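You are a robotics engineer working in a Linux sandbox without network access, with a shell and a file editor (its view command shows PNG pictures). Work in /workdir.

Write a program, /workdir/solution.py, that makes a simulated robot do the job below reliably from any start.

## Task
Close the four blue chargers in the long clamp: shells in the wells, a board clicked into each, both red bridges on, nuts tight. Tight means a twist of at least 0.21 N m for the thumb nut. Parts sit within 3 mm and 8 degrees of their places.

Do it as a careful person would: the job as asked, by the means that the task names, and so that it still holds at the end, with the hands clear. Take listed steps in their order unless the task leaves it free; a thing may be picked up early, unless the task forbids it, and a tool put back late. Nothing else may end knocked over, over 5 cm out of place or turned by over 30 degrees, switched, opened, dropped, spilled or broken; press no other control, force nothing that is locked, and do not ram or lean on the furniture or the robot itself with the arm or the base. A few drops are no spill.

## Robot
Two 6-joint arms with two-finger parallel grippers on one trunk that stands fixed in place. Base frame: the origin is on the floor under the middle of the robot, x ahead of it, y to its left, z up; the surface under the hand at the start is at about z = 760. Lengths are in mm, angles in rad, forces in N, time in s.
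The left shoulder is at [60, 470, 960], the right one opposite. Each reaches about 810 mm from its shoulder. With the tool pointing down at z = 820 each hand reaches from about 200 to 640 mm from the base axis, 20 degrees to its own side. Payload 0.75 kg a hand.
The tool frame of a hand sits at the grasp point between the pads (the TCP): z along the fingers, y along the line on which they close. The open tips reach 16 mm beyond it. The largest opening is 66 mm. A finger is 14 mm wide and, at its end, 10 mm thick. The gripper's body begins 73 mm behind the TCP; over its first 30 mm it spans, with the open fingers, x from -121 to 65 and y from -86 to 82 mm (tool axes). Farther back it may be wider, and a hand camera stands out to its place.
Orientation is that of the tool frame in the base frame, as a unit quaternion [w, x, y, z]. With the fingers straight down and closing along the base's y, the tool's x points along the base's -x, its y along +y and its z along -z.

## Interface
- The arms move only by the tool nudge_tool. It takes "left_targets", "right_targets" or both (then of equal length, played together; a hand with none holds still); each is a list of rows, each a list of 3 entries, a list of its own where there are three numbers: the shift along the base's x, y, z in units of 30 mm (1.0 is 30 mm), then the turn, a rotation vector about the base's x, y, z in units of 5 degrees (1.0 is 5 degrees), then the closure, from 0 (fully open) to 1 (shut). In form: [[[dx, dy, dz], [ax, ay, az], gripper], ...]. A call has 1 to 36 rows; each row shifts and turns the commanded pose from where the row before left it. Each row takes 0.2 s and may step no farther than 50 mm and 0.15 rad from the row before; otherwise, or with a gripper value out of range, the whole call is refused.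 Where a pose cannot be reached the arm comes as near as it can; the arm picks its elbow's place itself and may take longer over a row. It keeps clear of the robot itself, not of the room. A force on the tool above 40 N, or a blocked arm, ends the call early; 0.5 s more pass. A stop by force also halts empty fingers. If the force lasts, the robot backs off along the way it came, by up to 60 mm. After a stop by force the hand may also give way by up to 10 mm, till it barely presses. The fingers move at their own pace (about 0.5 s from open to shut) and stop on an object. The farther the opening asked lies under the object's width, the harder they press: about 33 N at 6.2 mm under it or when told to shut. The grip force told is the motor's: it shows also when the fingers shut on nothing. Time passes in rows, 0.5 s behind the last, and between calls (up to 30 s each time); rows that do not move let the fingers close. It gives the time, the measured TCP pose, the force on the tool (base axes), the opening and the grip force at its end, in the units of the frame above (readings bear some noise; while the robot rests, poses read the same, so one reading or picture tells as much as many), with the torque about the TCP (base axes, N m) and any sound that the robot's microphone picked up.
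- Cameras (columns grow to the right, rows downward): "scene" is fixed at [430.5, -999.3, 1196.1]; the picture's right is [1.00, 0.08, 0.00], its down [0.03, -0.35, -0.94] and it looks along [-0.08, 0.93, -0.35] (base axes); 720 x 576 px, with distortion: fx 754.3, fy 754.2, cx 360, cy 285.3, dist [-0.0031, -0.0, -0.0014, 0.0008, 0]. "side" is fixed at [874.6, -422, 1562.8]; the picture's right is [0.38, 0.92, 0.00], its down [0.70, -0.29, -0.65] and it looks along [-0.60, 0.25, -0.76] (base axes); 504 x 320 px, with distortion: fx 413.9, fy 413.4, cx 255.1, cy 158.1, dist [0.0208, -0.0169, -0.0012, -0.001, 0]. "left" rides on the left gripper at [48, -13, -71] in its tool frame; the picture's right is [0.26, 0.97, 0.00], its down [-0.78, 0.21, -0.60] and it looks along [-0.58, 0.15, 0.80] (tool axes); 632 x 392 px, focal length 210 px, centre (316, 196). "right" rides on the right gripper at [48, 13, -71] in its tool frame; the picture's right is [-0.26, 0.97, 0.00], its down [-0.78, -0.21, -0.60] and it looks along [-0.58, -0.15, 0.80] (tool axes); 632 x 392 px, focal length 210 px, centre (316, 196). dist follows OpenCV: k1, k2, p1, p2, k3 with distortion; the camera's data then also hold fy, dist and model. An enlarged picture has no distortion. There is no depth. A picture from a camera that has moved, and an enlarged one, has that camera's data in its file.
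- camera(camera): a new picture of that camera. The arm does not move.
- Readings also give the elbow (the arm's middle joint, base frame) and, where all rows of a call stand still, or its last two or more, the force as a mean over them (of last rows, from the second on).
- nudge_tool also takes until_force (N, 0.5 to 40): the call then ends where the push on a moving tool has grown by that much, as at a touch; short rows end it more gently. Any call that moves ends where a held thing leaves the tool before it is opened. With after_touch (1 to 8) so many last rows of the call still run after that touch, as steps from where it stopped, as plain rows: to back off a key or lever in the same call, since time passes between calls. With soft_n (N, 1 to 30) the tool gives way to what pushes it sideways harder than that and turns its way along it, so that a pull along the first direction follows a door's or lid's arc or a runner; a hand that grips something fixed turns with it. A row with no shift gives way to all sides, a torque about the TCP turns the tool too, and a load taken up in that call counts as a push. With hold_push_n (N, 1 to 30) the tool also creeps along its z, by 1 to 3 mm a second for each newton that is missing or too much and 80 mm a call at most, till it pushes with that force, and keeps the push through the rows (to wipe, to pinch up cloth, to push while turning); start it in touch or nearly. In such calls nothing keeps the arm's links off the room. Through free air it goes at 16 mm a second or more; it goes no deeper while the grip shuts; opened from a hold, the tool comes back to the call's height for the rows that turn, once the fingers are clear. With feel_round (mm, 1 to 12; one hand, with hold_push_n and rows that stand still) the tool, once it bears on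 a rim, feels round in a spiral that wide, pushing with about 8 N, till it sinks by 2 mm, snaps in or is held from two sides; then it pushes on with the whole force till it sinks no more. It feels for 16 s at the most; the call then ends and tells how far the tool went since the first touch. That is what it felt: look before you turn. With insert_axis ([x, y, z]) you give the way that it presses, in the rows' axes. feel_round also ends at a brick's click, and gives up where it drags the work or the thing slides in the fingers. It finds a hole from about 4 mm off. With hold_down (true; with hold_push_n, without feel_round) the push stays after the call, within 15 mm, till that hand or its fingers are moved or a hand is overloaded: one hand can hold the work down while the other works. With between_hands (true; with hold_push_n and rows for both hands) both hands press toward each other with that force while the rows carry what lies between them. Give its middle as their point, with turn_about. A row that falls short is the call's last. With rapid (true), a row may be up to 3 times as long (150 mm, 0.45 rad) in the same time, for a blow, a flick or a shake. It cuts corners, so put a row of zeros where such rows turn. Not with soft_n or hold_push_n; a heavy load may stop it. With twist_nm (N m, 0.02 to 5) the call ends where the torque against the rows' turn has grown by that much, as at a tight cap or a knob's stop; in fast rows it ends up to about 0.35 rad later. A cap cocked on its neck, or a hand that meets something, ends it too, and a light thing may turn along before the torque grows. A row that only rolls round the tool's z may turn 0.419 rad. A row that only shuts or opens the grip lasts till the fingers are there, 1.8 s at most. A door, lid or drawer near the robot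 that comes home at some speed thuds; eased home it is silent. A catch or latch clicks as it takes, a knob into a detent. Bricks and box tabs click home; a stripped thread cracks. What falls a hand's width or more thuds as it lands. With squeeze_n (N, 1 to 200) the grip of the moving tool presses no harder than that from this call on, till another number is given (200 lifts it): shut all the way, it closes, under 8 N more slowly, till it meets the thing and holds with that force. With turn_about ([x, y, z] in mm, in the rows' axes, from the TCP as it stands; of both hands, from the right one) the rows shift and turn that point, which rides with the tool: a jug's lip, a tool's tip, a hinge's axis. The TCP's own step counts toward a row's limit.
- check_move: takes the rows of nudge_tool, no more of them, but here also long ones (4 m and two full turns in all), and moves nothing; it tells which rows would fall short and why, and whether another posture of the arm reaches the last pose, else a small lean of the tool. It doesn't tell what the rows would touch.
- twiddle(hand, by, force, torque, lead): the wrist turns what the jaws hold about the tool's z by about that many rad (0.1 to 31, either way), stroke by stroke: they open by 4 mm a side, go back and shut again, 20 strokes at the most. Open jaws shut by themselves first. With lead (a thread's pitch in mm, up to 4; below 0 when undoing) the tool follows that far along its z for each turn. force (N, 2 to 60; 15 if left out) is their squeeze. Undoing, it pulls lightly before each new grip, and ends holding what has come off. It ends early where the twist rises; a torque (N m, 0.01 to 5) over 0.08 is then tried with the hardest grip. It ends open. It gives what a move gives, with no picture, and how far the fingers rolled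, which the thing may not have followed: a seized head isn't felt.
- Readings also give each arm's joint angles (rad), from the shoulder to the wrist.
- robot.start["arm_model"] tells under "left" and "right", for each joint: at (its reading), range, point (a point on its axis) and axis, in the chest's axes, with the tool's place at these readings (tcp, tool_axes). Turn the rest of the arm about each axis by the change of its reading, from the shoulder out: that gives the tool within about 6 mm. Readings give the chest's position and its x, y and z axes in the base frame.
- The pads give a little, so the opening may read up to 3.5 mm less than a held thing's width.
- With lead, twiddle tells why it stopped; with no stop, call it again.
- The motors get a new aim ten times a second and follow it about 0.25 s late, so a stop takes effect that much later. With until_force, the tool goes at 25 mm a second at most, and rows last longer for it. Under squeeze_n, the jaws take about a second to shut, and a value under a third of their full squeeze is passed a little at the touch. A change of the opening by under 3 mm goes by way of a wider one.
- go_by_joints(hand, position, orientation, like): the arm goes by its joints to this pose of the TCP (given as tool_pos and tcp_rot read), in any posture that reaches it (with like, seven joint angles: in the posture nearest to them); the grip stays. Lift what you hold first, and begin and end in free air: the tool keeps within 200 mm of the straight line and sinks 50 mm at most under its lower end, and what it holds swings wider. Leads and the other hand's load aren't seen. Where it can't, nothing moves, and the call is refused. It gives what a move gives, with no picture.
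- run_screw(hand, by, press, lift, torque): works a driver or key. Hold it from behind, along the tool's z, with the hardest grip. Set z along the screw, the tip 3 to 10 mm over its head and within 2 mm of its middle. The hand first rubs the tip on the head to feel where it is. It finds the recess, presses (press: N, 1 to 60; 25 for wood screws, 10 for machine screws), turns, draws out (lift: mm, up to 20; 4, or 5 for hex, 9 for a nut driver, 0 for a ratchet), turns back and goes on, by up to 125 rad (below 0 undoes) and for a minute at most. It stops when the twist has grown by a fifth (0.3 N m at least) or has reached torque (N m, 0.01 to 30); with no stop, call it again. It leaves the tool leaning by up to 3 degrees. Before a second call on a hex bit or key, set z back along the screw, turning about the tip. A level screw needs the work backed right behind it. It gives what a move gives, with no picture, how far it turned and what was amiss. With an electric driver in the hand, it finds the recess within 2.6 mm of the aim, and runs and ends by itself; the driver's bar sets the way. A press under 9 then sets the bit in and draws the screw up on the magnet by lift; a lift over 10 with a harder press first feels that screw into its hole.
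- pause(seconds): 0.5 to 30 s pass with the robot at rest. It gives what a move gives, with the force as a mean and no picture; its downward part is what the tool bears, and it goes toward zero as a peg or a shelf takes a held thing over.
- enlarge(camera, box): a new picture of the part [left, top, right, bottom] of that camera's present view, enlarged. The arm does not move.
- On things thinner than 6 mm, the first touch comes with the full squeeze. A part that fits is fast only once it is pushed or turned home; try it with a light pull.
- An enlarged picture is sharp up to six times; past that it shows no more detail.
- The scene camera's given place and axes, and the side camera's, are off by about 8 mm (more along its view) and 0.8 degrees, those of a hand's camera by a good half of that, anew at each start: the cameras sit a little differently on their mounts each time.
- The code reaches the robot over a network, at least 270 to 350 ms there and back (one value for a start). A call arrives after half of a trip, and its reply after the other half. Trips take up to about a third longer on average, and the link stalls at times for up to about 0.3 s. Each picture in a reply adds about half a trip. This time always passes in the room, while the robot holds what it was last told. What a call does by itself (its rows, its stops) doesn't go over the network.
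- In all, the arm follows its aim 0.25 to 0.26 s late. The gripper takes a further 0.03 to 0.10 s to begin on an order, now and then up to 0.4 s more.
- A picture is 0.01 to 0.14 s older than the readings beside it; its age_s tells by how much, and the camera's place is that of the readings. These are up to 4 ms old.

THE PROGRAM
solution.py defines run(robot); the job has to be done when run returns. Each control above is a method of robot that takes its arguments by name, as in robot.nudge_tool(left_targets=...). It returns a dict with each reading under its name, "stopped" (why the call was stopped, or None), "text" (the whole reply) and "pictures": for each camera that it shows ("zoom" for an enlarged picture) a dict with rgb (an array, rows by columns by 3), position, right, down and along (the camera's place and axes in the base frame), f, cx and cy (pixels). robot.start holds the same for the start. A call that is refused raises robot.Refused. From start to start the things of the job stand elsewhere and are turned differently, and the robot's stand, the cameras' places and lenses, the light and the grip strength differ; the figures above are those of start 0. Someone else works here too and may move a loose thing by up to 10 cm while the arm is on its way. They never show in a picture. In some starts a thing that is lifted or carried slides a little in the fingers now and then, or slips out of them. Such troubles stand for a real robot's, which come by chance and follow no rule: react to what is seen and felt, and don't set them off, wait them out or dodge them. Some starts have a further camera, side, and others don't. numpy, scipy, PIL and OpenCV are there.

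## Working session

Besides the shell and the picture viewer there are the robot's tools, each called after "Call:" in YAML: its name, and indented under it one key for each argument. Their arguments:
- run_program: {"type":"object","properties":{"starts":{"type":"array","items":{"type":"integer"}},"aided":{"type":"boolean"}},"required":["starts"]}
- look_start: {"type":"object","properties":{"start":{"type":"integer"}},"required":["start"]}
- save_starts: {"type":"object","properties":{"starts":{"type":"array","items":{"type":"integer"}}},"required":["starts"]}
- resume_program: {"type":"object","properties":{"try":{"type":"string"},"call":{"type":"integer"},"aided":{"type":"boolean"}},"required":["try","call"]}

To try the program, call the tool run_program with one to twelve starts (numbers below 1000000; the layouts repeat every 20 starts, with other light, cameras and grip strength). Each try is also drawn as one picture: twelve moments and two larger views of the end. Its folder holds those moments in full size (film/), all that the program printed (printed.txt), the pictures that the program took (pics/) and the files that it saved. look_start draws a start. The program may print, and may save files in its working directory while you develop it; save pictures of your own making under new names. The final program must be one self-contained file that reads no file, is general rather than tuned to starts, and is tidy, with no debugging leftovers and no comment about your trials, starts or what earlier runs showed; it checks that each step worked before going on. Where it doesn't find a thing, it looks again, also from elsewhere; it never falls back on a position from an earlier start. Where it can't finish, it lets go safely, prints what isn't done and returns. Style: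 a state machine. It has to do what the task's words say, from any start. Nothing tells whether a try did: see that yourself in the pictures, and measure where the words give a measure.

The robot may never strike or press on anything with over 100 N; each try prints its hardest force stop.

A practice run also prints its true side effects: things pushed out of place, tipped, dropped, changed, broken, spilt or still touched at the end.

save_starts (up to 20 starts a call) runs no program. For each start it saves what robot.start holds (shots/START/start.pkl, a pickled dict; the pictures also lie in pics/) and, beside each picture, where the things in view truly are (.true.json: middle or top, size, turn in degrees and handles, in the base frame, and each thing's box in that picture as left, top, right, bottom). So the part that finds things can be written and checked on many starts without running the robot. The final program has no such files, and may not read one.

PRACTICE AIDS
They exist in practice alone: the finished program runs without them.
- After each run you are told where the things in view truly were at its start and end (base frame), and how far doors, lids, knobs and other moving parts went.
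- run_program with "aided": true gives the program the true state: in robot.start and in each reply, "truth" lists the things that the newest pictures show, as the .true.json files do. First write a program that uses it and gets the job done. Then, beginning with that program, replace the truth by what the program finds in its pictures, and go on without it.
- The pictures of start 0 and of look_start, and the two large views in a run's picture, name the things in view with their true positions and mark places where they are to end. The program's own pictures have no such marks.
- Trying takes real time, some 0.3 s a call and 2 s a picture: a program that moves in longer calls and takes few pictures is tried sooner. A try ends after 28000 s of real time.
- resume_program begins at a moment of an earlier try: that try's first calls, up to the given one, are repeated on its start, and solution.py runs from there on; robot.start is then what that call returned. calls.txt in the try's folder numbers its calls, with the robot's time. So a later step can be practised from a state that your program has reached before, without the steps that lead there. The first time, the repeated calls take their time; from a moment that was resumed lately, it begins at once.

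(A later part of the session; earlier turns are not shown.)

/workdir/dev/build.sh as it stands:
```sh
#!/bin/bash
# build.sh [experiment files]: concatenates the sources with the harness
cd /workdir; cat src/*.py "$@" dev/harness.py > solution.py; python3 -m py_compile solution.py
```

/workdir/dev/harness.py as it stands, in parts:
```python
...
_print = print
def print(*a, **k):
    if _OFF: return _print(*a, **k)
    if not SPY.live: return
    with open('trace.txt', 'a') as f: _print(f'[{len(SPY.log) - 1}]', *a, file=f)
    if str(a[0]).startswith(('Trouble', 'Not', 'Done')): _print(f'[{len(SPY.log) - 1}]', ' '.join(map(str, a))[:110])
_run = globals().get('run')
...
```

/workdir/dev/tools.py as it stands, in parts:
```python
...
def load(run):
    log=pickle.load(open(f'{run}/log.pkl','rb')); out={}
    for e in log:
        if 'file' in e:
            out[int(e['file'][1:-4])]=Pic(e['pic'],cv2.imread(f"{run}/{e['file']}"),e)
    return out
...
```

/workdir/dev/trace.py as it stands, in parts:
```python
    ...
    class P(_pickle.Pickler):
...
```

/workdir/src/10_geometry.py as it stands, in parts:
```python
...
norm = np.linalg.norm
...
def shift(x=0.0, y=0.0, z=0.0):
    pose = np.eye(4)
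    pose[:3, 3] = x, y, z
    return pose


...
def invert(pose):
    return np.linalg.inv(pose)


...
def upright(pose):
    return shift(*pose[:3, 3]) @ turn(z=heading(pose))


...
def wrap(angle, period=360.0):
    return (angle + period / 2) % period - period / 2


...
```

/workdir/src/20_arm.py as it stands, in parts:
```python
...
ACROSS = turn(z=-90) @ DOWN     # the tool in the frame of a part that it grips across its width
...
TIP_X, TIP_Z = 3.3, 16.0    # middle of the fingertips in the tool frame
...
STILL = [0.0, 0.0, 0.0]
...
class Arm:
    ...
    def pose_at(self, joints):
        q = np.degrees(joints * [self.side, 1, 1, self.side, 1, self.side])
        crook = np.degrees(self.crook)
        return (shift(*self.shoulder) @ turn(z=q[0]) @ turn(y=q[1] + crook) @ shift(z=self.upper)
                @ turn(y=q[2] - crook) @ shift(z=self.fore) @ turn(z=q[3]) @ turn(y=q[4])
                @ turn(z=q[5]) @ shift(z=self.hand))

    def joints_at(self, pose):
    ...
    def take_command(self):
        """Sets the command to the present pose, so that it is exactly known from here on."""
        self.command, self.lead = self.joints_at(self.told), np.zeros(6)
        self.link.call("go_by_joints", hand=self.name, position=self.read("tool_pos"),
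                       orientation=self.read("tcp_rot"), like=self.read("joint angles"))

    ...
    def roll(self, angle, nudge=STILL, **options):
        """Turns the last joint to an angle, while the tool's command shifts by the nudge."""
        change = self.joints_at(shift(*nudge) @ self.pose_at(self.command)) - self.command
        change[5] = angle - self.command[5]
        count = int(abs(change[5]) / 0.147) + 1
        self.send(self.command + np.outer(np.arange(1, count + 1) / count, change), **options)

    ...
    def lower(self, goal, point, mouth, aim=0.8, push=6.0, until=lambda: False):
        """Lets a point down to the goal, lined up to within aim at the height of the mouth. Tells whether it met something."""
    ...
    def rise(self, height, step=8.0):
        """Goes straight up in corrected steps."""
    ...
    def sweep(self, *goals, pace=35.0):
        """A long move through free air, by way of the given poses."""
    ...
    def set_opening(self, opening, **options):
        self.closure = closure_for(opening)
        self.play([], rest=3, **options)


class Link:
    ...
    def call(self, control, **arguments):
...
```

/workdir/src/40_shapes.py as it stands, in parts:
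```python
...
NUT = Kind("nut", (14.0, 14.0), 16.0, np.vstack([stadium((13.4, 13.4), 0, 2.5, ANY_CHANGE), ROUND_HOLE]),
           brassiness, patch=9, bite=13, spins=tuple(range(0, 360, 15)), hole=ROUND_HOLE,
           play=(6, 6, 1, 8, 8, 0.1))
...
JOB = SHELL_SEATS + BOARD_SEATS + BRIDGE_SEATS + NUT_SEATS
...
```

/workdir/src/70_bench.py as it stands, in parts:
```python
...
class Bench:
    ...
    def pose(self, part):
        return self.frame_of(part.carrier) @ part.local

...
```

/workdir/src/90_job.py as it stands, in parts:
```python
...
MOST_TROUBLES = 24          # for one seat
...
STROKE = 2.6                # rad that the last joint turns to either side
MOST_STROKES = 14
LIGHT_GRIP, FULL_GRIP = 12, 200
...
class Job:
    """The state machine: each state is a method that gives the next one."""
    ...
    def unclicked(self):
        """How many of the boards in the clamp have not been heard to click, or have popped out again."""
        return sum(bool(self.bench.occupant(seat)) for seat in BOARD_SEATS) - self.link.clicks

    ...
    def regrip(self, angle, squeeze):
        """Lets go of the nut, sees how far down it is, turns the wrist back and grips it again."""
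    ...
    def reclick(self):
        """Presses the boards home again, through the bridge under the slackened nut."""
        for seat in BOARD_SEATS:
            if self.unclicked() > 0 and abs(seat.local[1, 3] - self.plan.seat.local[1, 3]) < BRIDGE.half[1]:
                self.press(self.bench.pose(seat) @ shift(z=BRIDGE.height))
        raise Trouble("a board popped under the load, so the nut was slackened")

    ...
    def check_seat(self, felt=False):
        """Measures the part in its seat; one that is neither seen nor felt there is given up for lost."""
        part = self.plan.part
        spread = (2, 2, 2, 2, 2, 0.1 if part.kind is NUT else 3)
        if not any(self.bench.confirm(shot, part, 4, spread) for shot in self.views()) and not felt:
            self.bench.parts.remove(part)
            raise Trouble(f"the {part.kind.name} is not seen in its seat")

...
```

```bash
cd /workdir; grep -A12 "== 4 board" runs/034_start196/trace.txt | cut -c1-230 | head -16; python3 - <<'E'
import pickle
log=pickle.load(open('/workdir/runs/034_start196/log.pkl','rb'))
print([(i,r['heard']) for i,(n,k,r) in enumerate(log) if r.get('heard')])
for i in list(range(272,302)):
    n,k,r=log[i]
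    print(i,n[:5],r.get('right_tool_pos'),r.get('right_width'),r.get('right_contact_force'),[(t['centre'],t['yaw'],t['tilt']) for t in r.get('truth',[]) if t['name'] in('tested board','blue shell') and abs(t['centre'][1]+228)<10],r.get('heard') or '')
E
```

```text
[241] == 4 board right cost 0 tilt 0 along 0 from (379 -75 811) to clamp (0 101 29)
[243]    confirm p32 board True s1.00/64 moved (0.0 0.0 -0.0 -0.1 0.0 0.0) at (-27.0 -90.0 21.8) 
[251]    lower n8 met=False [-0.2 -0.7 z20.1 F3] [0.1 -0.5 z15.4 F3] [0.0 -0.6 z10.6 F2] [-0.1 -0.3 z7.7 F3] [-0.0 0.1 z4.9 F3] [-0.2 0.5 z1.8 F2] [-0.6 0.1 z-0.5 F2]
[258]    load p33 True s0.91/73 slid (-0.3 -0.3 -3.1 3.4 0.0 0.1) w15.7 
[277]    lower n19 met=True [0.6 0.6 z34.6 F2] [0.8 0.7 z31.3 F2] [1.0 1.1 z28.8 F2] [1.4 1.6 z26.1 F2] [0.9 -0.1 z22.4 F2] [1.0 0.3 z19.9 F3] [1.1 0.5 z19.6 F10]
[295]    lower n12 met=True [0.3 0.3 z9.3 F3] [0.7 0.6 z7.9 F6] [0.8 0.6 z6.9 F9] [1.3 0.8 z6.8 F13] [1.5 1.1 z6.6 F16] [1.6 1.2 z6.6 F18] [1.9 1.6 z6.5 F20]
[310]    lower n11 met=True [-0.0 -0.8 z14.6 F1] [0.3 -0.6 z12.5 F3] [0.2 1.1 z9.8 F2] [1.1 0.9 z6.9 F2] [1.4 0.9 z6.8 F10] [1.5 1.2 z7.0 F16] [1.8 1.2 z6.9 F21]
[315]    confirm p34 board True s1.00/48 moved (-1.6 -0.5 0.5 -0.4 -0.0 0.2) at (0.3 102.7 29.5) 
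[315] Trouble: a board is not clicked home.
[329]    lower n9 met=True [-0.5 -0.0 z16.4 F1] [-0.6 -0.1 z14.5 F2] [-0.1 0.1 z10.8 F3] [0.7 0.5 z8.2 F3] [1.0 0.5 z6.9 F6] [1.9 1.2 z6.7 F12] [2.1 1.4 z6.5 F19]
[343]    lower n10 met=True [-0.2 0.2 z16.1 F2] [-0.3 -0.9 z11.7 F1] [-0.7 0.1 z9.4 F2] [0.1 1.9 z7.0 F2] [0.5 1.9 z6.6 F12] [0.6 1.9 z6.6 F15] [0.6 1.7 z6.7 F19]
[348]    confirm p35 board True s1.00/53 moved (0.4 -0.0 -0.2 0.1 -0.1 0.6) at (0.7 102.7 29.3) 
[348] Trouble: a board is not clicked home.
[]
272 nudge [412.6, -228.0, 848.8] 15.7 [0.0, 0.2, 1.9] [([410.0, -228.0, 792.0], -91.0, 0), ([411.0, -227.0, 825.0], -90.0, 0)] 
273 nudge [412.7, -227.6, 846.3] 15.7 [0.4, 0.6, 1.7] [([410.0, -227.0, 792.0], -91.0, 0), ([412.0, -227.0, 822.0], -90.0, 0)] 
274 nudge [413.2, -227.4, 843.5] 15.7 [1.3, 1.2, 2.1] [([410.0, -227.0, 793.0], -91.0, 3), ([412.0, -227.0, 820.0], -90.0, 0)] 
275 nudge [412.8, -228.7, 839.9] 15.7 [0.1, -0.2, 2.0] [([411.0, -228.0, 792.0], -90.0, 0), ([412.0, -228.0, 816.0], -90.0, 1)] 
276 nudge [412.9, -228.3, 837.4] 15.7 [0.6, 0.0, 2.9] [([411.0, -228.0, 793.0], -91.0, 0), ([412.0, -228.0, 813.0], -90.0, 1)] 
277 nudge [413.0, -228.1, 837.1] 15.7 [0.1, 0.5, 10.0] [([411.0, -228.0, 793.0], -91.0, 0), ([412.0, -228.0, 813.0], -90.0, 0)] 
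278 nudge [413.5, -227.7, 834.9] 28.5 [2.5, 0.9, 2.5] [([410.0, -228.0, 792.0], -91.0, 0), ([410.0, -228.0, 805.0], -90.0, 0)] 
279 nudge [412.4, -228.2, 844.0] 28.5 [-1.8, -1.3, -4.7] [([410.0, -228.0, 792.0], -91.0, 0), ([410.0, -228.0, 805.0], -90.0, 0)] 
280 nudge [412.5, -227.9, 855.3] 28.5 [-1.0, -1.1, -4.1] [([410.0, -228.0, 792.0], -91.0, 0), ([410.0, -228.0, 805.0], -90.0, 0)] 
281 nudge [412.5, -228.8, 867.0] 28.5 [-0.6, -0.8, -4.2] [([410.0, -228.0, 792.0], -91.0, 0), ([410.0, -228.0, 805.0], -90.0, 0)] 
282 nudge [414.0, -227.8, 871.2] 28.5 [-1.0, -1.3, -4.8] [([410.0, -228.0, 792.0], -91.0, 0), ([410.0, -228.0, 805.0], -90.0, 0)] 
283 nudge [412.3, -224.1, 860.4] 0.1 [6.8, 5.2, -1.6] [([410.0, -228.0, 792.0], -91.0, 0), ([410.0, -228.0, 805.0], -90.0, 0)] 
284 nudge [412.4, -224.5, 857.6] 0.1 [0.3, 1.1, 2.1] [([410.0, -228.0, 792.0], -91.0, 0), ([410.0, -228.0, 805.0], -90.0, 0)] 
285 nudge [411.6, -224.7, 854.4] 0.1 [2.4, 1.5, 3.1] [([410.0, -228.0, 792.0], -91.0, 0), ([410.0, -228.0, 805.0], -90.0, 0)] 
286 nudge [410.7, -224.6, 851.9] 0.1 [2.5, 1.8, 2.1] [([410.0, -228.0, 792.0], -91.0, 0), ([410.0, -228.0, 805.0], -90.0, 0)] 
287 nudge [410.6, -224.1, 848.1] 0.1 [0.9, -0.2, 2.4] [([410.0, -228.0, 792.0], -91.0, 0), ([410.0, -228.0, 805.0], -90.0, 0)] 
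288 nudge [411.0, -223.9, 845.5] 0.1 [1.1, 0.9, 2.9] [([410.0, -228.0, 792.0], -91.0, 0), ([410.0, -228.0, 805.0], -90.0, 0)] 
289 nudge [411.4, -223.9, 842.2] 0.1 [0.9, 1.2, 2.6] [([410.0, -228.0, 792.0], -91.0, 0), ([410.0, -228.0, 805.0], -90.0, 0)] 
290 nudge [411.8, -223.7, 840.8] 0.1 [2.6, 2.2, 6.0] [([410.0, -228.0, 792.0], -91.0, 0), ([410.0, -228.0, 805.0], -90.0, 0)] 
291 nudge [411.8, -223.7, 839.8] 0.1 [-0.2, 1.1, 9.0] [([410.0, -228.0, 792.0], -91.0, 0), ([410.0, -228.0, 804.0], -90.0, 0)] 
292 nudge [412.3, -223.5, 839.7] 0.1 [-2.4, -1.7, 13.1] [([410.0, -228.0, 792.0], -91.0, 1), ([410.0, -228.0, 804.0], -90.0, 1)] 
293 nudge [412.5, -223.2, 839.5] 0.1 [-3.6, -2.1, 16.2] [([411.0, -227.0, 792.0], -91.0, 1), ([411.0, -227.0, 804.0], -90.0, 1)] 
294 nudge [412.6, -223.1, 839.5] 0.1 [-5.4, -3.5, 17.9] [([411.0, -227.0, 792.0], -91.0, 1), ([411.0, -227.0, 804.0], -90.0, 1)] 
295 nudge [412.9, -222.7, 839.4] 0.1 [-8.2, -5.5, 20.5] [([411.0, -227.0, 792.0], -91.0, 1), ([411.0, -227.0, 804.0], -90.0, 1)] 
296 nudge [412.0, -223.2, 842.0] 0.1 [-4.9, -2.9, -1.1] [([411.0, -227.0, 792.0], -90.0, 0), ([411.0, -227.0, 804.0], -90.0, 0)] 
297 nudge [410.3, -225.3, 844.0] 0.1 [-2.1, -0.4, -4.5] [([411.0, -227.0, 792.0], -90.0, 0), ([411.0, -227.0, 804.0], -90.0, 0)] 
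298 nudge [411.8, -223.7, 856.5] 0.1 [-0.7, 0.8, -3.9] [([411.0, -227.0, 792.0], -90.0, 0), ([411.0, -227.0, 804.0], -90.0, 0)] 
299 nudge [411.9, -240.1, 858.7] 0.1 [6.3, 5.5, -1.1] [([411.0, -227.0, 792.0], -90.0, 0), ([411.0, -227.0, 804.0], -90.0, 0)] 
300 nudge [411.7, -240.9, 857.6] 0.1 [0.3, -0.3, 2.4] [([411.0, -227.0, 792.0], -90.0, 0), ([411.0, -227.0, 804.0], -90.0, 0)] 
301 nudge [411.7, -240.7, 855.0] 0.1 [2.1, 0.8, 2.3] [([411.0, -227.0, 792.0], -90.0, 0), ([411.0, -227.0, 804.0], -90.0, 0)] 
```

```bash
cd /workdir; python3 - <<'E'
import pickle,glob,numpy as np
for f in sorted(glob.glob('runs/03[134]*/log.pkl')):
    log=pickle.load(open(f,'rb')); out=[]
    for i,(n,k,r) in enumerate(log):
        if 'snap' in str(r.get('heard')) and len(out)<4:
            p=log[i-1][2]; out.append(f"{p.get('right_contact_force',[0]*3)[2]:.0f}>{r['right_contact_force'][2]:.0f}w{r['right_width']:.0f}")
    print(f[5:8],f[14:17],*out,end=' | ')
log=pickle.load(open('runs/034_start196/log.pkl','rb')); print(); print(log[291][2]['text'][-420:]); print([k for k in log[291][2]]); print(log[0][2]['text'][:100])
print(sorted(pickle.load(open('runs/034_start196/points.pkl','rb')))[30:40])
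E
grep " load " runs/034_start196/trace.txt | cut -c1-100
```

```text
031 161 4>10w0 2>8w0 7>10w0 6>12w0 | 031 162 | 031 163 6>12w0 2>8w0 4>11w0 6>9w0 | 031 165 3>9w0 6>11w0 4>6w0 3>9w0 | 031 166 6>11w0 6>8w0 5>9w0 5>13w0 | 031 167 3>4w0 4>8w0 5>8w0 7>11w0 | 031 168 6>10w0 4>5w0 4>6w0 2>8w0 | 031 169 | 031 172 4>7w0 5>8w0 5>10w0 5>9w0 | 031 174 3>8w0 4>7w0 4>7w0 3>4w0 | 031 178 | 031 179 5>6w0 6>16w0 3>6w0 7>10w0 | 033 161 4>5w0 4>5w0 5>8w0 2>5w0 | 033 162 4>8w0 6>8w0 4>7w0 6>10w0 | 033 165 4>13w0 6>16w0 5>8w0 2>8w0 | 033 166 3>4w0 4>9w0 5>10w0 6>10w0 | 033 169 5>7w0 3>10w0 3>7w0 4>7w0 | 033 178 4>5w0 6>9w0 7>11w0 2>7w0 | 034 180 5>8w0 1>4w0 8>11w0 5>10w0 | 034 183 6>10w0 3>4w0 4>6w0 7>12w0 | 034 184 6>8w0 6>12w0 6>12w0 6>10w0 | 034 185 3>6w0 5>6w0 3>6w0 8>12w0 | 034 187 4>13w0 2>5w0 2>2w0 5>10w0 | 034 190 5>8w0 6>10w0 2>7w0 6>11w0 | 034 191 5>12w0 2>4w0 6>8w0 8>12w0 | 034 193 7>8w0 4>6w0 5>8w0 4>8w0 | 034 195 7>10w0 3>7w0 3>6w0 4>7w0 | 034 196 | 034 197 5>7w0 6>10w0 3>10w0 7>11w0 | 034 199 4>9w0 6>8w0 3>10w0 8>10w0 | 
69, 0.724, -0.003]
right_contact_force: [-0.2, 1.1, 9.0]
right_ft_torque: [-0.15, 0.16, -0.03]
right_width: 0.1
right_finger_force: 25.2
right_joint angles: [0.621, 0.436, 0.0, 1.726, -0.026, 0.983, 2.157]
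right_elbow: [207.9, -364.2, 1208.0]
right joints allow a turn about the tool's z of: [0.873, -5.061]
chest position: [-0.1, 0.2, 959.9]
chest axes: [[1.0, 0.0, 0.0001], [0.0, 1.0, -0.0001], [-0.0001, 0.0001, 1.0]]
['stopped', 'text', 't', 'left_tool_pos', 'left_tcp_rot', 'left_contact_force', 'left_ft_torque', 'left_width', 'left_finger_force', 'left_joint angles', 'left_elbow', 'right_tool_pos', 'right_tcp_rot', 'right_contact_force', 'right_ft_torque', 'right_width', 'right_finger_force', 'right_joint angles', 'right_elbow', "right joints allow a turn about the tool's z of", 'chest position', 'chest axes', 'truth', 'pictures']
t: 0.0
left_tool_pos: [334.7, 114.3, 1007.3]
left_tcp_rot: [-0.005, 0.0, 1.0, 0.005]
left_contact_fo
[(193, 'release'), (198, 'verify'), (199, 'approach'), (199, 'choose'), (202, 'grasp'), (212, 'bring'), (216, 'insert'), (235, 'release'), (240, 'verify'), (241, 'approach')]
[26]    load p10 True s0.96/55 slid (-0.5 -0.3 0.3 -0.0 -0.0 -0.1) w19.5 
[66]    load p14 True s0.93/55 slid (-0.6 -0.2 0.5 -0.4 0.3 0.3) w19.1 
[101]    load p18 True s0.97/46 slid (-0.7 0.7 1.2 -0.3 0.5 0.2) w19.4 
[139]    load p22 True s0.84/46 slid (-0.6 1.1 -0.7 -0.6 -0.6 -0.1) w19.5 
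[161]    load p24 True s0.82/46 slid (-0.3 -0.0 2.5 0.4 0.1 -0.0) w19.5 
[182]    load p26 True s0.82/46 slid (0.3 0.1 -0.1 0.3 0.4 -0.0) w19.5 
[216]    load p30 True s0.95/55 slid (-0.6 -0.1 0.7 -0.5 0.5 0.2) w19.1 
[258]    load p33 True s0.91/73 slid (-0.3 -0.3 -3.1 3.4 0.0 0.1) w15.7 
```

```bash
cd /workdir; python3 - <<'E'
import pickle
print([k for k in sorted(pickle.load(open('runs/034_start196/points.pkl','rb'))) if 240<k[0]<330])
E
cat > dev/opt.py <<'E'
STOP=()
RESUME=('034_start196',313,'verify')
ENTER='trial'
E
cat > dev/x8.py <<'E'
def trial(job):
    h=job.hand; part=job.plan.part
    def T(): return [(t['name'][-5:],t['centre'],t['yaw'],t['tilt']) for t in job.link.latest['truth'] if t['name'] in('tested board','blue shell') and abs(t['centre'][1]+228)<10]
    job.check_seat(); top=job.bench.pose(part); tips=shift(0,0,TIP_Z)
    h.set_opening(18.5); h.sweep(shift(z=12)@upright(top)@ACROSS@invert(tips))
    h.lower(shift(z=-3.2)@upright(top)@ACROSS,tips,4,aim=.6,push=4); h.set_opening(0,squeeze_n=200); _print('grip',h.opening,T())
    h.rise(9,step=3); _print('lifted',h.opening,T(),job.link.clicks)
    h.lower(shift(z=-5)@upright(top)@ACROSS,tips,4,aim=.6,push=4); _print('down',h.opening,T(),job.link.clicks); h.set_opening(29); h.rise(30)
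    job.link.clicks=1; job.open_seats[:]=job.open_seats[:2]
    return job.verify
Job.trial=trial
_ck=Job.click
def click(job):
    r=_ck(job); _print('clicks',job.link.clicks); raise _End
Job.click=click
E
dev/build.sh dev/opt.py dev/trace.py dev/x8.py
```

```text
[(241, 'approach'), (241, 'choose'), (243, 'grasp'), (256, 'bring'), (258, 'insert'), (277, 'release'), (282, 'click'), (314, 'verify'), (319, 'click')]
```

```bash
cd /workdir; sed -i 's/313/314/' dev/opt.py; dev/build.sh dev/opt.py dev/trace.py dev/x8.py
```

```text
(no output)
```

Call:
resume_program:
  try: "034_start196"
  call: 314
  aided: true

```text
start 196: the program ran to its end; ended at 628 s after 91 calls; force stops 0; side effects: none; picture: runs/035_start196/film.png
truly, at the start (base frame, mm): blue shell middle [436.0, 102.0, 793.0], turned -92.0 degrees; blue shell middle [434.0, 42.0, 793.0], turned -92.0 degrees; blue shell middle [432.0, -18.0, 793.0], turned -92.0 degrees; blue shell middle [430.0, -78.0, 793.0], turned -92.0 degrees; red bridge middle [283.0, -53.0, 767.0], turned -136.0 degrees; red bridge middle [322.0, -158.0, 767.0], turned -165.0 degrees; tested board middle [382.0, 104.0, 791.0], turned -92.0 degrees; tested board middle [380.0, 44.0, 791.0], turned -92.0 degrees; tested board middle [378.0, -16.0, 791.0], turned -92.0 degrees; tested board middle [376.0, -76.0, 791.0], turned -92.0 degrees; thumb nut middle [270.0, -230.0, 768.0], turned -104.0 degrees; thumb nut middle [460.0, -271.0, 768.0], turned 122.0 degrees; grey kit tray middle [406.0, 13.0, 774.0], turned -92.0 degrees; test button middle [544.0, 72.0, 787.0], slid to -0.0 (shut 0.0, open 3.0); fitted charger board middle [567.0, -114.0, 770.0], turned -105.0 degrees; tester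 power button middle [544.0, 25.0, 787.0], slid to -0.0 (shut 0.0, open 3.0)
truly, at the end (base frame, mm): blue shell middle [411.0, -429.0, 792.0], turned -90.0 degrees; blue shell middle [411.0, -358.0, 792.0], turned -90.0 degrees; blue shell middle [410.0, -301.0, 792.0], turned -90.0 degrees; blue shell middle [411.0, -228.0, 792.0], turned -90.0 degrees; red bridge middle [283.0, -53.0, 767.0], turned -136.0 degrees; red bridge middle [322.0, -158.0, 767.0], turned -165.0 degrees; tested board middle [383.0, 103.0, 791.0], turned -92.0 degrees; tested board middle [380.0, 44.0, 791.0], turned -92.0 degrees; tested board middle [410.0, -301.0, 804.0], turned -90.0 degrees; tested board middle [411.0, -228.0, 804.0], turned -89.0 degrees; thumb nut middle [270.0, -230.0, 768.0], turned -104.0 degrees; thumb nut middle [460.0, -271.0, 768.0], turned 122.0 degrees; fitted charger board middle [591.0, -216.0, 770.0], turned -50.0 degrees; charger middle [600.0, -208.0, 770.0], turned -50.0 degrees; closing jig middle [630.0, -330.0, 781.0], turned -90.0 degrees; fitted charger board middle [567.0, -114.0, 770.0], turned -105.0 degrees
truly, parts that move: test button slides from 0 (shut) to 3 (open) mm: -0 at the start, -0 to -0 on the way, -0 at the end; tester power button slides from 0 (shut) to 3 (open) mm: -0 at the start, -0 to -0 on the way, -0 at the end
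grip 15.9 [('shell', [410.0, -228.0, 793.0], -90.0, 1), ('board', [410.0, -228.0, 804.0], -90.0, 1)]
lifted 15.9 [('shell', [410.0, -227.0, 800.0], -90.0, 1), ('board', [410.0, -227.0, 812.0], -90.0, 1)] 0
down 15.9 [('shell', [411.0, -227.0, 793.0], -90.0, 1), ('board', [411.0, -227.0, 804.0], -89.0, 1)] 0
[351] Trouble: the fingers sank too far down the board.
clicks 2
real time 106 calls 405 pics 38
```

```bash
cd /workdir; cat > dev/s19.py <<'E'
"""each tightening: level at its end, pop or not, and the loads on the hand"""
import pickle,sys,glob,re,numpy as np
from scipy.spatial.transform import Rotation as R
def tw(r): w,x,y,z=r['right_tcp_rot']; return -R.from_quat([x,y,z,w]).as_matrix()[:,2]@r['right_ft_torque']
rows=[]
for f in sorted(sum((glob.glob(f'runs/{a}*/log.pkl') for a in sys.argv[1:]),[])):
    log=pickle.load(open(f,'rb')); P=sorted(pickle.load(open(f.replace('log','points'),'rb'))); out=[]
    for (a,s),(b,_) in zip(P,P[1:]):
        if s!='tighten': continue
        I=[i for i in range(a+3,b) if log[i][2].get('right_finger_force',0)>18 and 'right_targets' in log[i][1]]
        pop=[i for i in I if 'pop' in str(log[i][2].get('heard'))]; e=pop[0] if pop else I[-1]+1
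        J=[i for i in I if i<e][-5:]
        if not J: continue
        F=np.mean([log[i][2]['right_contact_force'] for i in J],0); t=np.mean([tw(log[i][2]) for i in J]); y=log[J[-1]][2]['right_tool_pos'][1]
        out.append(f"{'P' if pop else 'ok'}{t*100:.0f}"); rows.append([bool(pop),t,*F,len([i for i in I if i<e]),log[J[-1]][2]['right_finger_force']])
    if out: print(f[5:8],f[14:17],*out,'grip',rows[-1][-1])
rows=np.array(rows); np.set_printoptions(precision=2,suppress=True)
for p in (1,0): r=rows[rows[:,0]==p]; print(p,len(r),r.mean(0),r.std(0),'side',np.hypot(r[:,2],r[:,3]).mean())
E
python3 dev/s19.py 031 034
```

```text
031 161 P20 ok27 ok26 grip 33.8
031 163 ok27 ok4 P23 P22 P18 ok25 grip 32.9
031 165 P19 ok26 ok28 grip 30.2
031 167 P13 P18 ok26 ok26 grip 33.1
031 168 ok28 P25 P25 ok26 grip 30.5
031 172 ok17 P22 ok27 P23 P23 P23 P20 P22 P18 P22 ok25 grip 33.1
031 174 P21 P21 P18 ok25 ok25 grip 25.0
031 179 ok27 P21 P18 ok27 grip 25.7
034 180 P17 P22 P22 P15 ok25 ok27 grip 25.3
034 183 ok28 P24 ok27 grip 27.8
034 184 ok26 ok0 ok1 grip 33.1
034 185 P25 ok26 ok26 grip 25.0
034 187 P19 P23 P24 P12 P14 ok26 ok26 grip 33.1
034 190 ok26 P22 P21 ok28 grip 21.6
034 191 P23 P20 ok28 ok25 grip 22.0
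034 193 P23 P20 P20 P21 ok25 P18 P21 P17 P19 P21 P20 ok26 grip 33.3
034 195 ok26 P18 P23 P14 P21 P13 P15 P18 P10 P17 P20 P14 P16 P15 P17 P13 P15 P13 P14 ok25 grip 32.9
034 197 P21 P27 P25 P22 P24 P22 P21 P22 P23 ok26 ok26 grip 19.4
034 199 ok27 P18 ok26 grip 19.9
1 75 [ 1.    0.2  -0.32 -0.2   2.43 14.8  29.57] [0.   0.04 2.03 0.96 1.65 6.31 4.82] side 1.9442391535752206
0 41 [ 0.    0.24  0.24 -0.08  1.63 26.59 28.72] [0.   0.07 2.38 1.25 1.56 6.53 4.87] side 2.2136362905074143
```

```bash
cd /workdir; cat > dev/opt.py <<'E'
STOP=()
E
cat > dev/x9.py <<'E'
# styles of tightening against pops
_sv=Job.survey
def survey(job):
    r=_sv(job); job.open_seats[:]=[JOB[i] for i in (0,1,4,5,8,10)]; return r
Job.survey=survey
_k=[0]; MOST_TROUBLES=99; MOST_STROKES=99; _res=[]
def tighten(job):
    h=job.hand; C=job.bench.pose(job.plan.seat)[:2,3]
    def yaw(name):
        y=[t['yaw'] for t in job.link.latest.get('truth',[]) if name in t['name'] and norm(t['centre'][:2]-C)<8]; return y[0] if y else 0
    style='BCADBCAD'[_k[0]%8]; _k[0]+=1
    job.regrip(-1.0,FULL_GRIP); y0=yaw('nut'); b0=yaw('bridge'); tw=[0.0]*8; note=''
    if style=='A':
        while h.command[5]<STROKE and np.mean(tw[-8:])<.25 and job.unclicked()<=0:
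            h.roll(h.command[5]+(0.04 if max(tw[-3:])>.15 else 0.1)); tw.append(h.twist)
    else:
        step,n,lim={'B':(.07,36,.24),'C':(.145,20,.22),'D':(.4,8,.18)}[style]
        z=h.pose_at(h.command)[:3,2]; rows=[[STILL,(z*np.degrees(step)/5).tolist(),h.closure]]*n
        rep=job.link.call('nudge_tool',right_targets=rows,twist_nm=lim); note=str(rep['stopped'])[:60]; h.command,h.lead=h.joints_at(h.told),np.zeros(6); tw.append(h.twist)
    pop=job.unclicked()>0; y1=yaw('nut'); a=h.joints_at(h.told)[5]
    if style!='A':
        h.take_command() if 0 else None
    _res.append(f'{style}{"P" if pop else "-"}{np.mean(tw[-8:] if style=="A" else tw[-1:])*100:.0f}@{y1:.0f}')
    print('   TRIAL',_res[-1],'turned',round(wrap(y0-y1)),'wrist',round(a+1,2),'bridge',b0,yaw('bridge'),note)
    h.roll(h.command[5]-1.6); _res[-1]+='p'*(job.unclicked()>0 and not pop)
    if _k[0]>=12: _print(*_res); raise _End
    if job.unclicked()>0:
        h.set_opening(NUT.opening); h.rise(30,step=12)
        with suppress(Trouble): job.reclick()
        h.set_opening(NUT.opening); return job.straddle
    return job.screw
Job.tighten=tighten
E
dev/build.sh dev/opt.py dev/trace.py dev/x9.py; sed -i "s/if str(a\[0\]).startswith(('Trouble', 'Not', 'Done'))/if str(a[0]).startswith(('Not', 'Done'))/" dev/harness.py; dev/build.sh dev/opt.py dev/trace.py dev/x9.py
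```

```text
(no output)
```

Call:
run_program:
  starts: [200,203,211,213,215,216]
  aided: true

```text
start 200: the program ran to its end; ended at 1158 s after 628 calls; force stops 0; side effects: bridge nut is still touched; picture: runs/036_start200/film.png
truly, at the start (base frame, mm): blue shell middle [457.0, 19.0, 793.0], turned -87.0 degrees; blue shell middle [460.0, -41.0, 793.0], turned -87.0 degrees; blue shell middle [463.0, -101.0, 793.0], turned -87.0 degrees; blue shell middle [466.0, -160.0, 793.0], turned -87.0 degrees; red bridge middle [536.0, -129.0, 767.0], turned -73.0 degrees; red bridge middle [313.0, 7.0, 767.0], turned 101.0 degrees; tested board middle [403.0, 17.0, 791.0], turned -87.0 degrees; tested board middle [406.0, -43.0, 791.0], turned -87.0 degrees; tested board middle [409.0, -103.0, 791.0], turned -87.0 degrees; tested board middle [412.0, -163.0, 791.0], turned -87.0 degrees; thumb nut middle [383.0, -379.0, 768.0], turned -62.0 degrees; thumb nut middle [390.0, -282.0, 768.0], turned 133.0 degrees; grey kit tray middle [434.0, -72.0, 774.0], turned -87.0 degrees; test button middle [594.0, 22.0, 787.0], slid to -0.0 (shut 0.0, open 3.0); tester power button middle [594.0, -25.0, 787.0], slid to -0.0 (shut 0.0, open 3.0); usb test plug middle [553.0, -75.0, 764.0], turned -90.0 degrees
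truly, at the end (base frame, mm): blue shell middle [456.0, 19.0, 793.0], turned -87.0 degrees; blue shell middle [459.0, -41.0, 793.0], turned -87.0 degrees; blue shell middle [460.0, -350.0, 792.0], turned -90.0 degrees; blue shell middle [460.0, -279.0, 792.0], turned -90.0 degrees; red bridge middle [536.0, -129.0, 767.0], turned -73.0 degrees; red bridge middle [460.0, -315.0, 832.0], turned 82.0 degrees; tested board middle [403.0, 16.0, 791.0], turned -87.0 degrees; tested board middle [405.0, -44.0, 791.0], turned -87.0 degrees; tested board middle [460.0, -350.0, 804.0], turned -85.0 degrees; tested board middle [460.0, -279.0, 804.0], turned -90.0 degrees; thumb nut middle [383.0, -379.0, 768.0], turned -62.0 degrees; thumb nut middle [460.0, -315.0, 847.0], turned 15.0 degrees; fitted charger board middle [641.0, -266.0, 770.0], turned -50.0 degrees; charger middle [650.0, -258.0, 770.0], turned -50.0 degrees; fitted charger board middle [617.0, -164.0, 770.0], turned -105.0 degrees; charger middle [628.0, -167.0, 770.0], turned -105.0 degrees
truly, parts that move: test button slides from 0 (shut) to 3 (open) mm: -0 at the start, -0 to -0 on the way, -0 at the end; tester power button slides from 0 (shut) to 3 (open) mm: -0 at the start, -0 to -0 on the way, -0 at the end
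B--18@0 C--21@0 A-26@0 D--22@0 B--6@0 C--26@0 A-25@0 D--20@0 B--17@0 C--15@0 A-25@0p D--23@0
real time 966 calls 628 pics 59

start 203: the program ran to its end; ended at 1384 s after 1007 calls; force stops 0; side effects: none; picture: runs/036_start203/film.png
truly, at the start (base frame, mm): blue shell middle [404.0, 7.0, 793.0], turned -103.0 degrees; blue shell middle [391.0, -51.0, 793.0], turned -103.0 degrees; blue shell middle [378.0, -110.0, 793.0], turned -103.0 degrees; blue shell middle [365.0, -168.0, 793.0], turned -103.0 degrees; red bridge middle [354.0, 136.0, 767.0], turned -32.0 degrees; red bridge middle [351.0, -371.0, 767.0], turned 82.0 degrees; tested board middle [352.0, 19.0, 791.0], turned -102.0 degrees; tested board middle [339.0, -39.0, 791.0], turned -102.0 degrees; tested board middle [326.0, -98.0, 791.0], turned -102.0 degrees; tested board middle [312.0, -157.0, 791.0], turned -102.0 degrees; thumb nut middle [480.0, -133.0, 768.0], turned 25.0 degrees; thumb nut middle [467.0, -233.0, 768.0], turned 178.0 degrees; grey kit tray middle [358.0, -75.0, 774.0], turned -103.0 degrees; test button middle [544.0, 22.0, 787.0], slid to -0.0 (shut 0.0, open 3.0); tester power button middle [544.0, -25.0, 787.0], slid to -0.0 (shut 0.0, open 3.0); usb test plug middle [503.0, -75.0, 764.0], turned -90.0 degrees
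truly, at the end (base frame, mm): blue shell middle [404.0, 7.0, 793.0], turned -103.0 degrees; blue shell middle [391.0, -51.0, 793.0], turned -103.0 degrees; blue shell middle [378.0, -110.0, 793.0], turned -103.0 degrees; blue shell middle [365.0, -168.0, 793.0], turned -103.0 degrees; red bridge middle [354.0, 136.0, 767.0], turned -32.0 degrees; red bridge middle [351.0, -371.0, 767.0], turned 82.0 degrees; tested board middle [352.0, 19.0, 791.0], turned -102.0 degrees; tested board middle [339.0, -39.0, 791.0], turned -102.0 degrees; tested board middle [326.0, -98.0, 791.0], turned -102.0 degrees; tested board middle [312.0, -157.0, 791.0], turned -102.0 degrees; thumb nut middle [480.0, -133.0, 768.0], turned 25.0 degrees; thumb nut middle [467.0, -233.0, 768.0], turned 178.0 degrees; screw tub middle [490.0, 400.0, 888.0], turned -90.0 degrees; rubber stamp middle [490.0, 550.0, 889.0], turned -90.0 degrees; sponge middle [630.0, 400.0, 866.0]; ink pad middle [554.0, 560.0, 857.0], turned -90.0 degrees
truly, parts that move: test button slides from 0 (shut) to 3 (open) mm: -0 at the start, -0 to -0 on the way, -0 at the end; tester power button slides from 0 (shut) to 3 (open) mm: -0 at the start, -0 to -0 on the way, -0 at the end
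[1007] Not done: 2 x shell.
[1007] Not done: 2 x board.
[1007] Not done: 1 x bridge.
[1007] Not done: 1 x nut.
real time 1160 calls 1007 pics 114

start 211: the program ran to its end; ended at 1491 s after 800 calls; force stops 0; side effects: bridge nut is still touched; picture: runs/036_start211/film.png
truly, at the start (base frame, mm): blue shell middle [422.0, 130.0, 793.0], turned -90.0 degrees; blue shell middle [422.0, 70.0, 793.0], turned -90.0 degrees; blue shell middle [422.0, 10.0, 793.0], turned -90.0 degrees; blue shell middle [422.0, -50.0, 793.0], turned -90.0 degrees; red bridge middle [289.0, 123.0, 767.0], turned -107.0 degrees; red bridge middle [286.0, -135.0, 767.0], turned 69.0 degrees; tested board middle [368.0, 130.0, 791.0], turned -90.0 degrees; tested board middle [368.0, 70.0, 791.0], turned -90.0 degrees; tested board middle [368.0, 10.0, 791.0], turned -90.0 degrees; tested board middle [368.0, -50.0, 791.0], turned -90.0 degrees; thumb nut middle [480.0, -164.0, 768.0], turned -150.0 degrees; thumb nut middle [295.0, -336.0, 768.0], turned -141.0 degrees; grey kit tray middle [395.0, 40.0, 774.0], turned -90.0 degrees; test button middle [544.0, 122.0, 787.0], slid to -0.0 (shut 0.0, open 3.0); tester power button middle [544.0, 75.0, 787.0], slid to -0.0 (shut 0.0, open 3.0); usb test plug middle [503.0, 25.0, 764.0], turned -90.0 degrees
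truly, at the end (base frame, mm): blue shell middle [422.0, 130.0, 793.0], turned -90.0 degrees; blue shell middle [422.0, 70.0, 793.0], turned -90.0 degrees; blue shell middle [410.0, -250.0, 792.0], turned -90.0 degrees; blue shell middle [411.0, -177.0, 792.0], turned -91.0 degrees; red bridge middle [289.0, 123.0, 767.0], turned -107.0 degrees; red bridge middle [411.0, -214.0, 832.0], turned -90.0 degrees; tested board middle [368.0, 130.0, 791.0], turned -90.0 degrees; tested board middle [368.0, 70.0, 791.0], turned -90.0 degrees; tested board middle [410.0, -250.0, 804.0], turned -90.0 degrees; tested board middle [411.0, -177.0, 804.0], turned -90.0 degrees; thumb nut middle [522.0, -252.0, 768.0], turned -149.0 degrees; thumb nut middle [410.0, -215.0, 847.0], turned 168.0 degrees; fitted charger board middle [591.0, -166.0, 770.0], turned -50.0 degrees; charger middle [600.0, -158.0, 770.0], turned -50.0 degrees; fitted charger board middle [567.0, -64.0, 770.0], turned -105.0 degrees; charger middle [578.0, -67.0, 770.0], turned -105.0 degrees
truly, parts that move: test button slides from 0 (shut) to 3 (open) mm: -0 at the start, -0 to -0 on the way, -0 at the end; tester power button slides from 0 (shut) to 3 (open) mm: -0 at the start, -0 to -0 on the way, -0 at the end
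BP-8@81 CP-18@37 AP15@90 DP-10@73 B--17@76p C--21@86p A-25@81 DP-10@84 B--14@80p CP-12@77 A-25@86 DP-15@75
real time 1144 calls 800 pics 66

start 213: the program ran to its end; ended at 1601 s after 824 calls; force stops 0; side effects: bridge nut is still touched; picture: runs/036_start213/film.png
truly, at the start (base frame, mm): blue shell middle [401.0, 96.0, 793.0], turned -90.0 degrees; blue shell middle [401.0, 36.0, 793.0], turned -90.0 degrees; blue shell middle [401.0, -24.0, 793.0], turned -90.0 degrees; blue shell middle [401.0, -84.0, 793.0], turned -90.0 degrees; red bridge middle [270.0, 141.0, 767.0], turned 62.0 degrees; red bridge middle [271.0, -31.0, 767.0], turned 67.0 degrees; tested board middle [347.0, 96.0, 791.0], turned -90.0 degrees; tested board middle [347.0, 36.0, 791.0], turned -90.0 degrees; tested board middle [347.0, -24.0, 791.0], turned -90.0 degrees; tested board middle [347.0, -84.0, 791.0], turned -90.0 degrees; thumb nut middle [471.0, -99.0, 768.0], turned -150.0 degrees; thumb nut middle [332.0, -245.0, 768.0], turned -43.0 degrees; grey kit tray middle [374.0, 6.0, 774.0], turned -90.0 degrees; fitted charger board middle [591.0, -166.0, 770.0], turned -50.0 degrees; charger middle [600.0, -158.0, 770.0], turned -50.0 degrees; fitted charger board middle [567.0, -64.0, 770.0], turned -105.0 degrees
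truly, at the end (base frame, mm): blue shell middle [402.0, 97.0, 793.0], turned -90.0 degrees; blue shell middle [401.0, 37.0, 793.0], turned -90.0 degrees; blue shell middle [411.0, -251.0, 792.0], turned -90.0 degrees; blue shell middle [411.0, -180.0, 792.0], turned -90.0 degrees; red bridge middle [270.0, 141.0, 767.0], turned 62.0 degrees; red bridge middle [410.0, -215.0, 831.0], turned -90.0 degrees; tested board middle [348.0, 97.0, 791.0], turned -90.0 degrees; tested board middle [347.0, 37.0, 791.0], turned -90.0 degrees; tested board middle [410.0, -251.0, 804.0], turned -90.0 degrees; tested board middle [411.0, -180.0, 804.0], turned -90.0 degrees; thumb nut middle [471.0, -99.0, 768.0], turned -150.0 degrees; thumb nut middle [410.0, -215.0, 847.0], turned -176.0 degrees; fitted charger board middle [591.0, -166.0, 770.0], turned -50.0 degrees; charger middle [600.0, -158.0, 770.0], turned -50.0 degrees; fitted charger board middle [567.0, -64.0, 770.0], turned -105.0 degrees; charger middle [578.0, -67.0, 770.0], turned -105.0 degrees
truly, parts that move: tester power button slides from 0 (shut) to 3 (open) mm: -0 at the start, -0 to -0 on the way, -0 at the end
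BP-17@136 CP-27@121 A-26@-180 DP-20@175 BP-23@133 CP-27@108 AP4@-167 DP-19@147 BP37@91 CP-33@89 AP16@175 DP-12@98
real time 1192 calls 824 pics 65

start 215: the program ran to its end; ended at 1582 s after 856 calls; force stops 0; side effects: bridge nut is still touched; picture: runs/036_start215/film.png
truly, at the start (base frame, mm): blue shell middle [419.0, 114.0, 793.0], turned -84.0 degrees; blue shell middle [425.0, 54.0, 793.0], turned -84.0 degrees; blue shell middle [432.0, -5.0, 793.0], turned -84.0 degrees; blue shell middle [439.0, -65.0, 793.0], turned -84.0 degrees; red bridge middle [264.0, 83.0, 767.0], turned -107.0 degrees; red bridge middle [368.0, 209.0, 767.0], turned -7.0 degrees; tested board middle [365.0, 108.0, 791.0], turned -84.0 degrees; tested board middle [372.0, 48.0, 791.0], turned -84.0 degrees; tested board middle [378.0, -11.0, 791.0], turned -84.0 degrees; tested board middle [385.0, -71.0, 791.0], turned -84.0 degrees; thumb nut middle [305.0, -396.0, 768.0], turned -85.0 degrees; thumb nut middle [286.0, -63.0, 768.0], turned -89.0 degrees; grey kit tray middle [402.0, 22.0, 774.0], turned -84.0 degrees; tester power button middle [544.0, 75.0, 787.0], slid to -0.0 (shut 0.0, open 3.0); usb test plug middle [503.0, 25.0, 764.0], turned -90.0 degrees; test button middle [544.0, 122.0, 787.0], slid to -0.0 (shut 0.0, open 3.0)
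truly, at the end (base frame, mm): blue shell middle [418.0, 113.0, 793.0], turned -84.0 degrees; blue shell middle [425.0, 54.0, 793.0], turned -84.0 degrees; blue shell middle [410.0, -250.0, 792.0], turned -90.0 degrees; blue shell middle [411.0, -177.0, 792.0], turned -90.0 degrees; red bridge middle [410.0, -215.0, 832.0], turned 88.0 degrees; red bridge middle [368.0, 209.0, 767.0], turned -7.0 degrees; tested board middle [365.0, 108.0, 791.0], turned -84.0 degrees; tested board middle [371.0, 48.0, 791.0], turned -84.0 degrees; tested board middle [410.0, -250.0, 804.0], turned -89.0 degrees; tested board middle [411.0, -177.0, 804.0], turned -90.0 degrees; thumb nut middle [305.0, -396.0, 768.0], turned -85.0 degrees; thumb nut middle [410.0, -215.0, 847.0], turned -143.0 degrees; fitted charger board middle [591.0, -166.0, 770.0], turned -50.0 degrees; charger middle [600.0, -158.0, 770.0], turned -50.0 degrees; fitted charger board middle [567.0, -64.0, 770.0], turned -105.0 degrees; charger middle [578.0, -67.0, 770.0], turned -105.0 degrees
truly, parts that move: tester power button slides from 0 (shut) to 3 (open) mm: -0 at the start, -0 to -0 on the way, -0 at the end; test button slides from 0 (shut) to 3 (open) mm: -0 at the start, -0 to -0 on the way, -0 at the end
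BP-19@86 CP-23@90 AP19@138 D--22@138 BP-12@118 CP-10@133 AP21@141 D--15@138 BP-18@102 CP-18@89 AP24@134 DP-16@125
real time 1162 calls 856 pics 66

start 216: the program ran to its end; ended at 1486 s after 789 calls; force stops 0; side effects: bridge nut is still touched; picture: runs/036_start216/film.png
truly, at the start (base frame, mm): blue shell middle [436.0, 102.0, 793.0], turned -92.0 degrees; blue shell middle [434.0, 42.0, 793.0], turned -92.0 degrees; blue shell middle [432.0, -18.0, 793.0], turned -92.0 degrees; blue shell middle [430.0, -78.0, 793.0], turned -92.0 degrees; red bridge middle [283.0, -53.0, 767.0], turned -136.0 degrees; red bridge middle [322.0, -158.0, 767.0], turned -165.0 degrees; tested board middle [382.0, 104.0, 791.0], turned -92.0 degrees; tested board middle [380.0, 44.0, 791.0], turned -92.0 degrees; tested board middle [378.0, -16.0, 791.0], turned -92.0 degrees; tested board middle [376.0, -76.0, 791.0], turned -92.0 degrees; thumb nut middle [270.0, -230.0, 768.0], turned -104.0 degrees; thumb nut middle [460.0, -270.0, 768.0], turned 122.0 degrees; grey kit tray middle [406.0, 13.0, 774.0], turned -92.0 degrees; test button middle [544.0, 72.0, 787.0], slid to -0.0 (shut 0.0, open 3.0); tester power button middle [544.0, 25.0, 787.0], slid to -0.0 (shut 0.0, open 3.0); usb test plug middle [503.0, -25.0, 764.0], turned -90.0 degrees
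truly, at the end (base frame, mm): blue shell middle [436.0, 102.0, 793.0], turned -92.0 degrees; blue shell middle [435.0, 42.0, 793.0], turned -92.0 degrees; blue shell middle [409.0, -301.0, 792.0], turned -90.0 degrees; blue shell middle [411.0, -229.0, 792.0], turned -90.0 degrees; red bridge middle [410.0, -265.0, 832.0], turned -92.0 degrees; red bridge middle [322.0, -158.0, 767.0], turned -165.0 degrees; tested board middle [383.0, 103.0, 791.0], turned -92.0 degrees; tested board middle [381.0, 43.0, 791.0], turned -92.0 degrees; tested board middle [409.0, -301.0, 804.0], turned -89.0 degrees; tested board middle [411.0, -229.0, 804.0], turned -92.0 degrees; thumb nut middle [410.0, -265.0, 847.0], turned -147.0 degrees; thumb nut middle [460.0, -270.0, 768.0], turned 122.0 degrees; fitted charger board middle [591.0, -216.0, 770.0], turned -50.0 degrees; charger middle [600.0, -208.0, 770.0], turned -50.0 degrees; fitted charger board middle [567.0, -114.0, 770.0], turned -105.0 degrees; charger middle [578.0, -117.0, 770.0], turned -105.0 degrees
truly, parts that move: test button slides from 0 (shut) to 3 (open) mm: -0 at the start, -0 to -0 on the way, -0 at the end; tester power button slides from 0 (shut) to 3 (open) mm: -0 at the start, -0 to -0 on the way, -0 at the end
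BP-19@61 CP-20@45 AP12@121 D--27@127 B--22@89p C--23@105 AP0@164 DP-29@25 BP-16@53 CP-23@38 AP6@123 D--23@120
real time 1126 calls 789 pics 65
```

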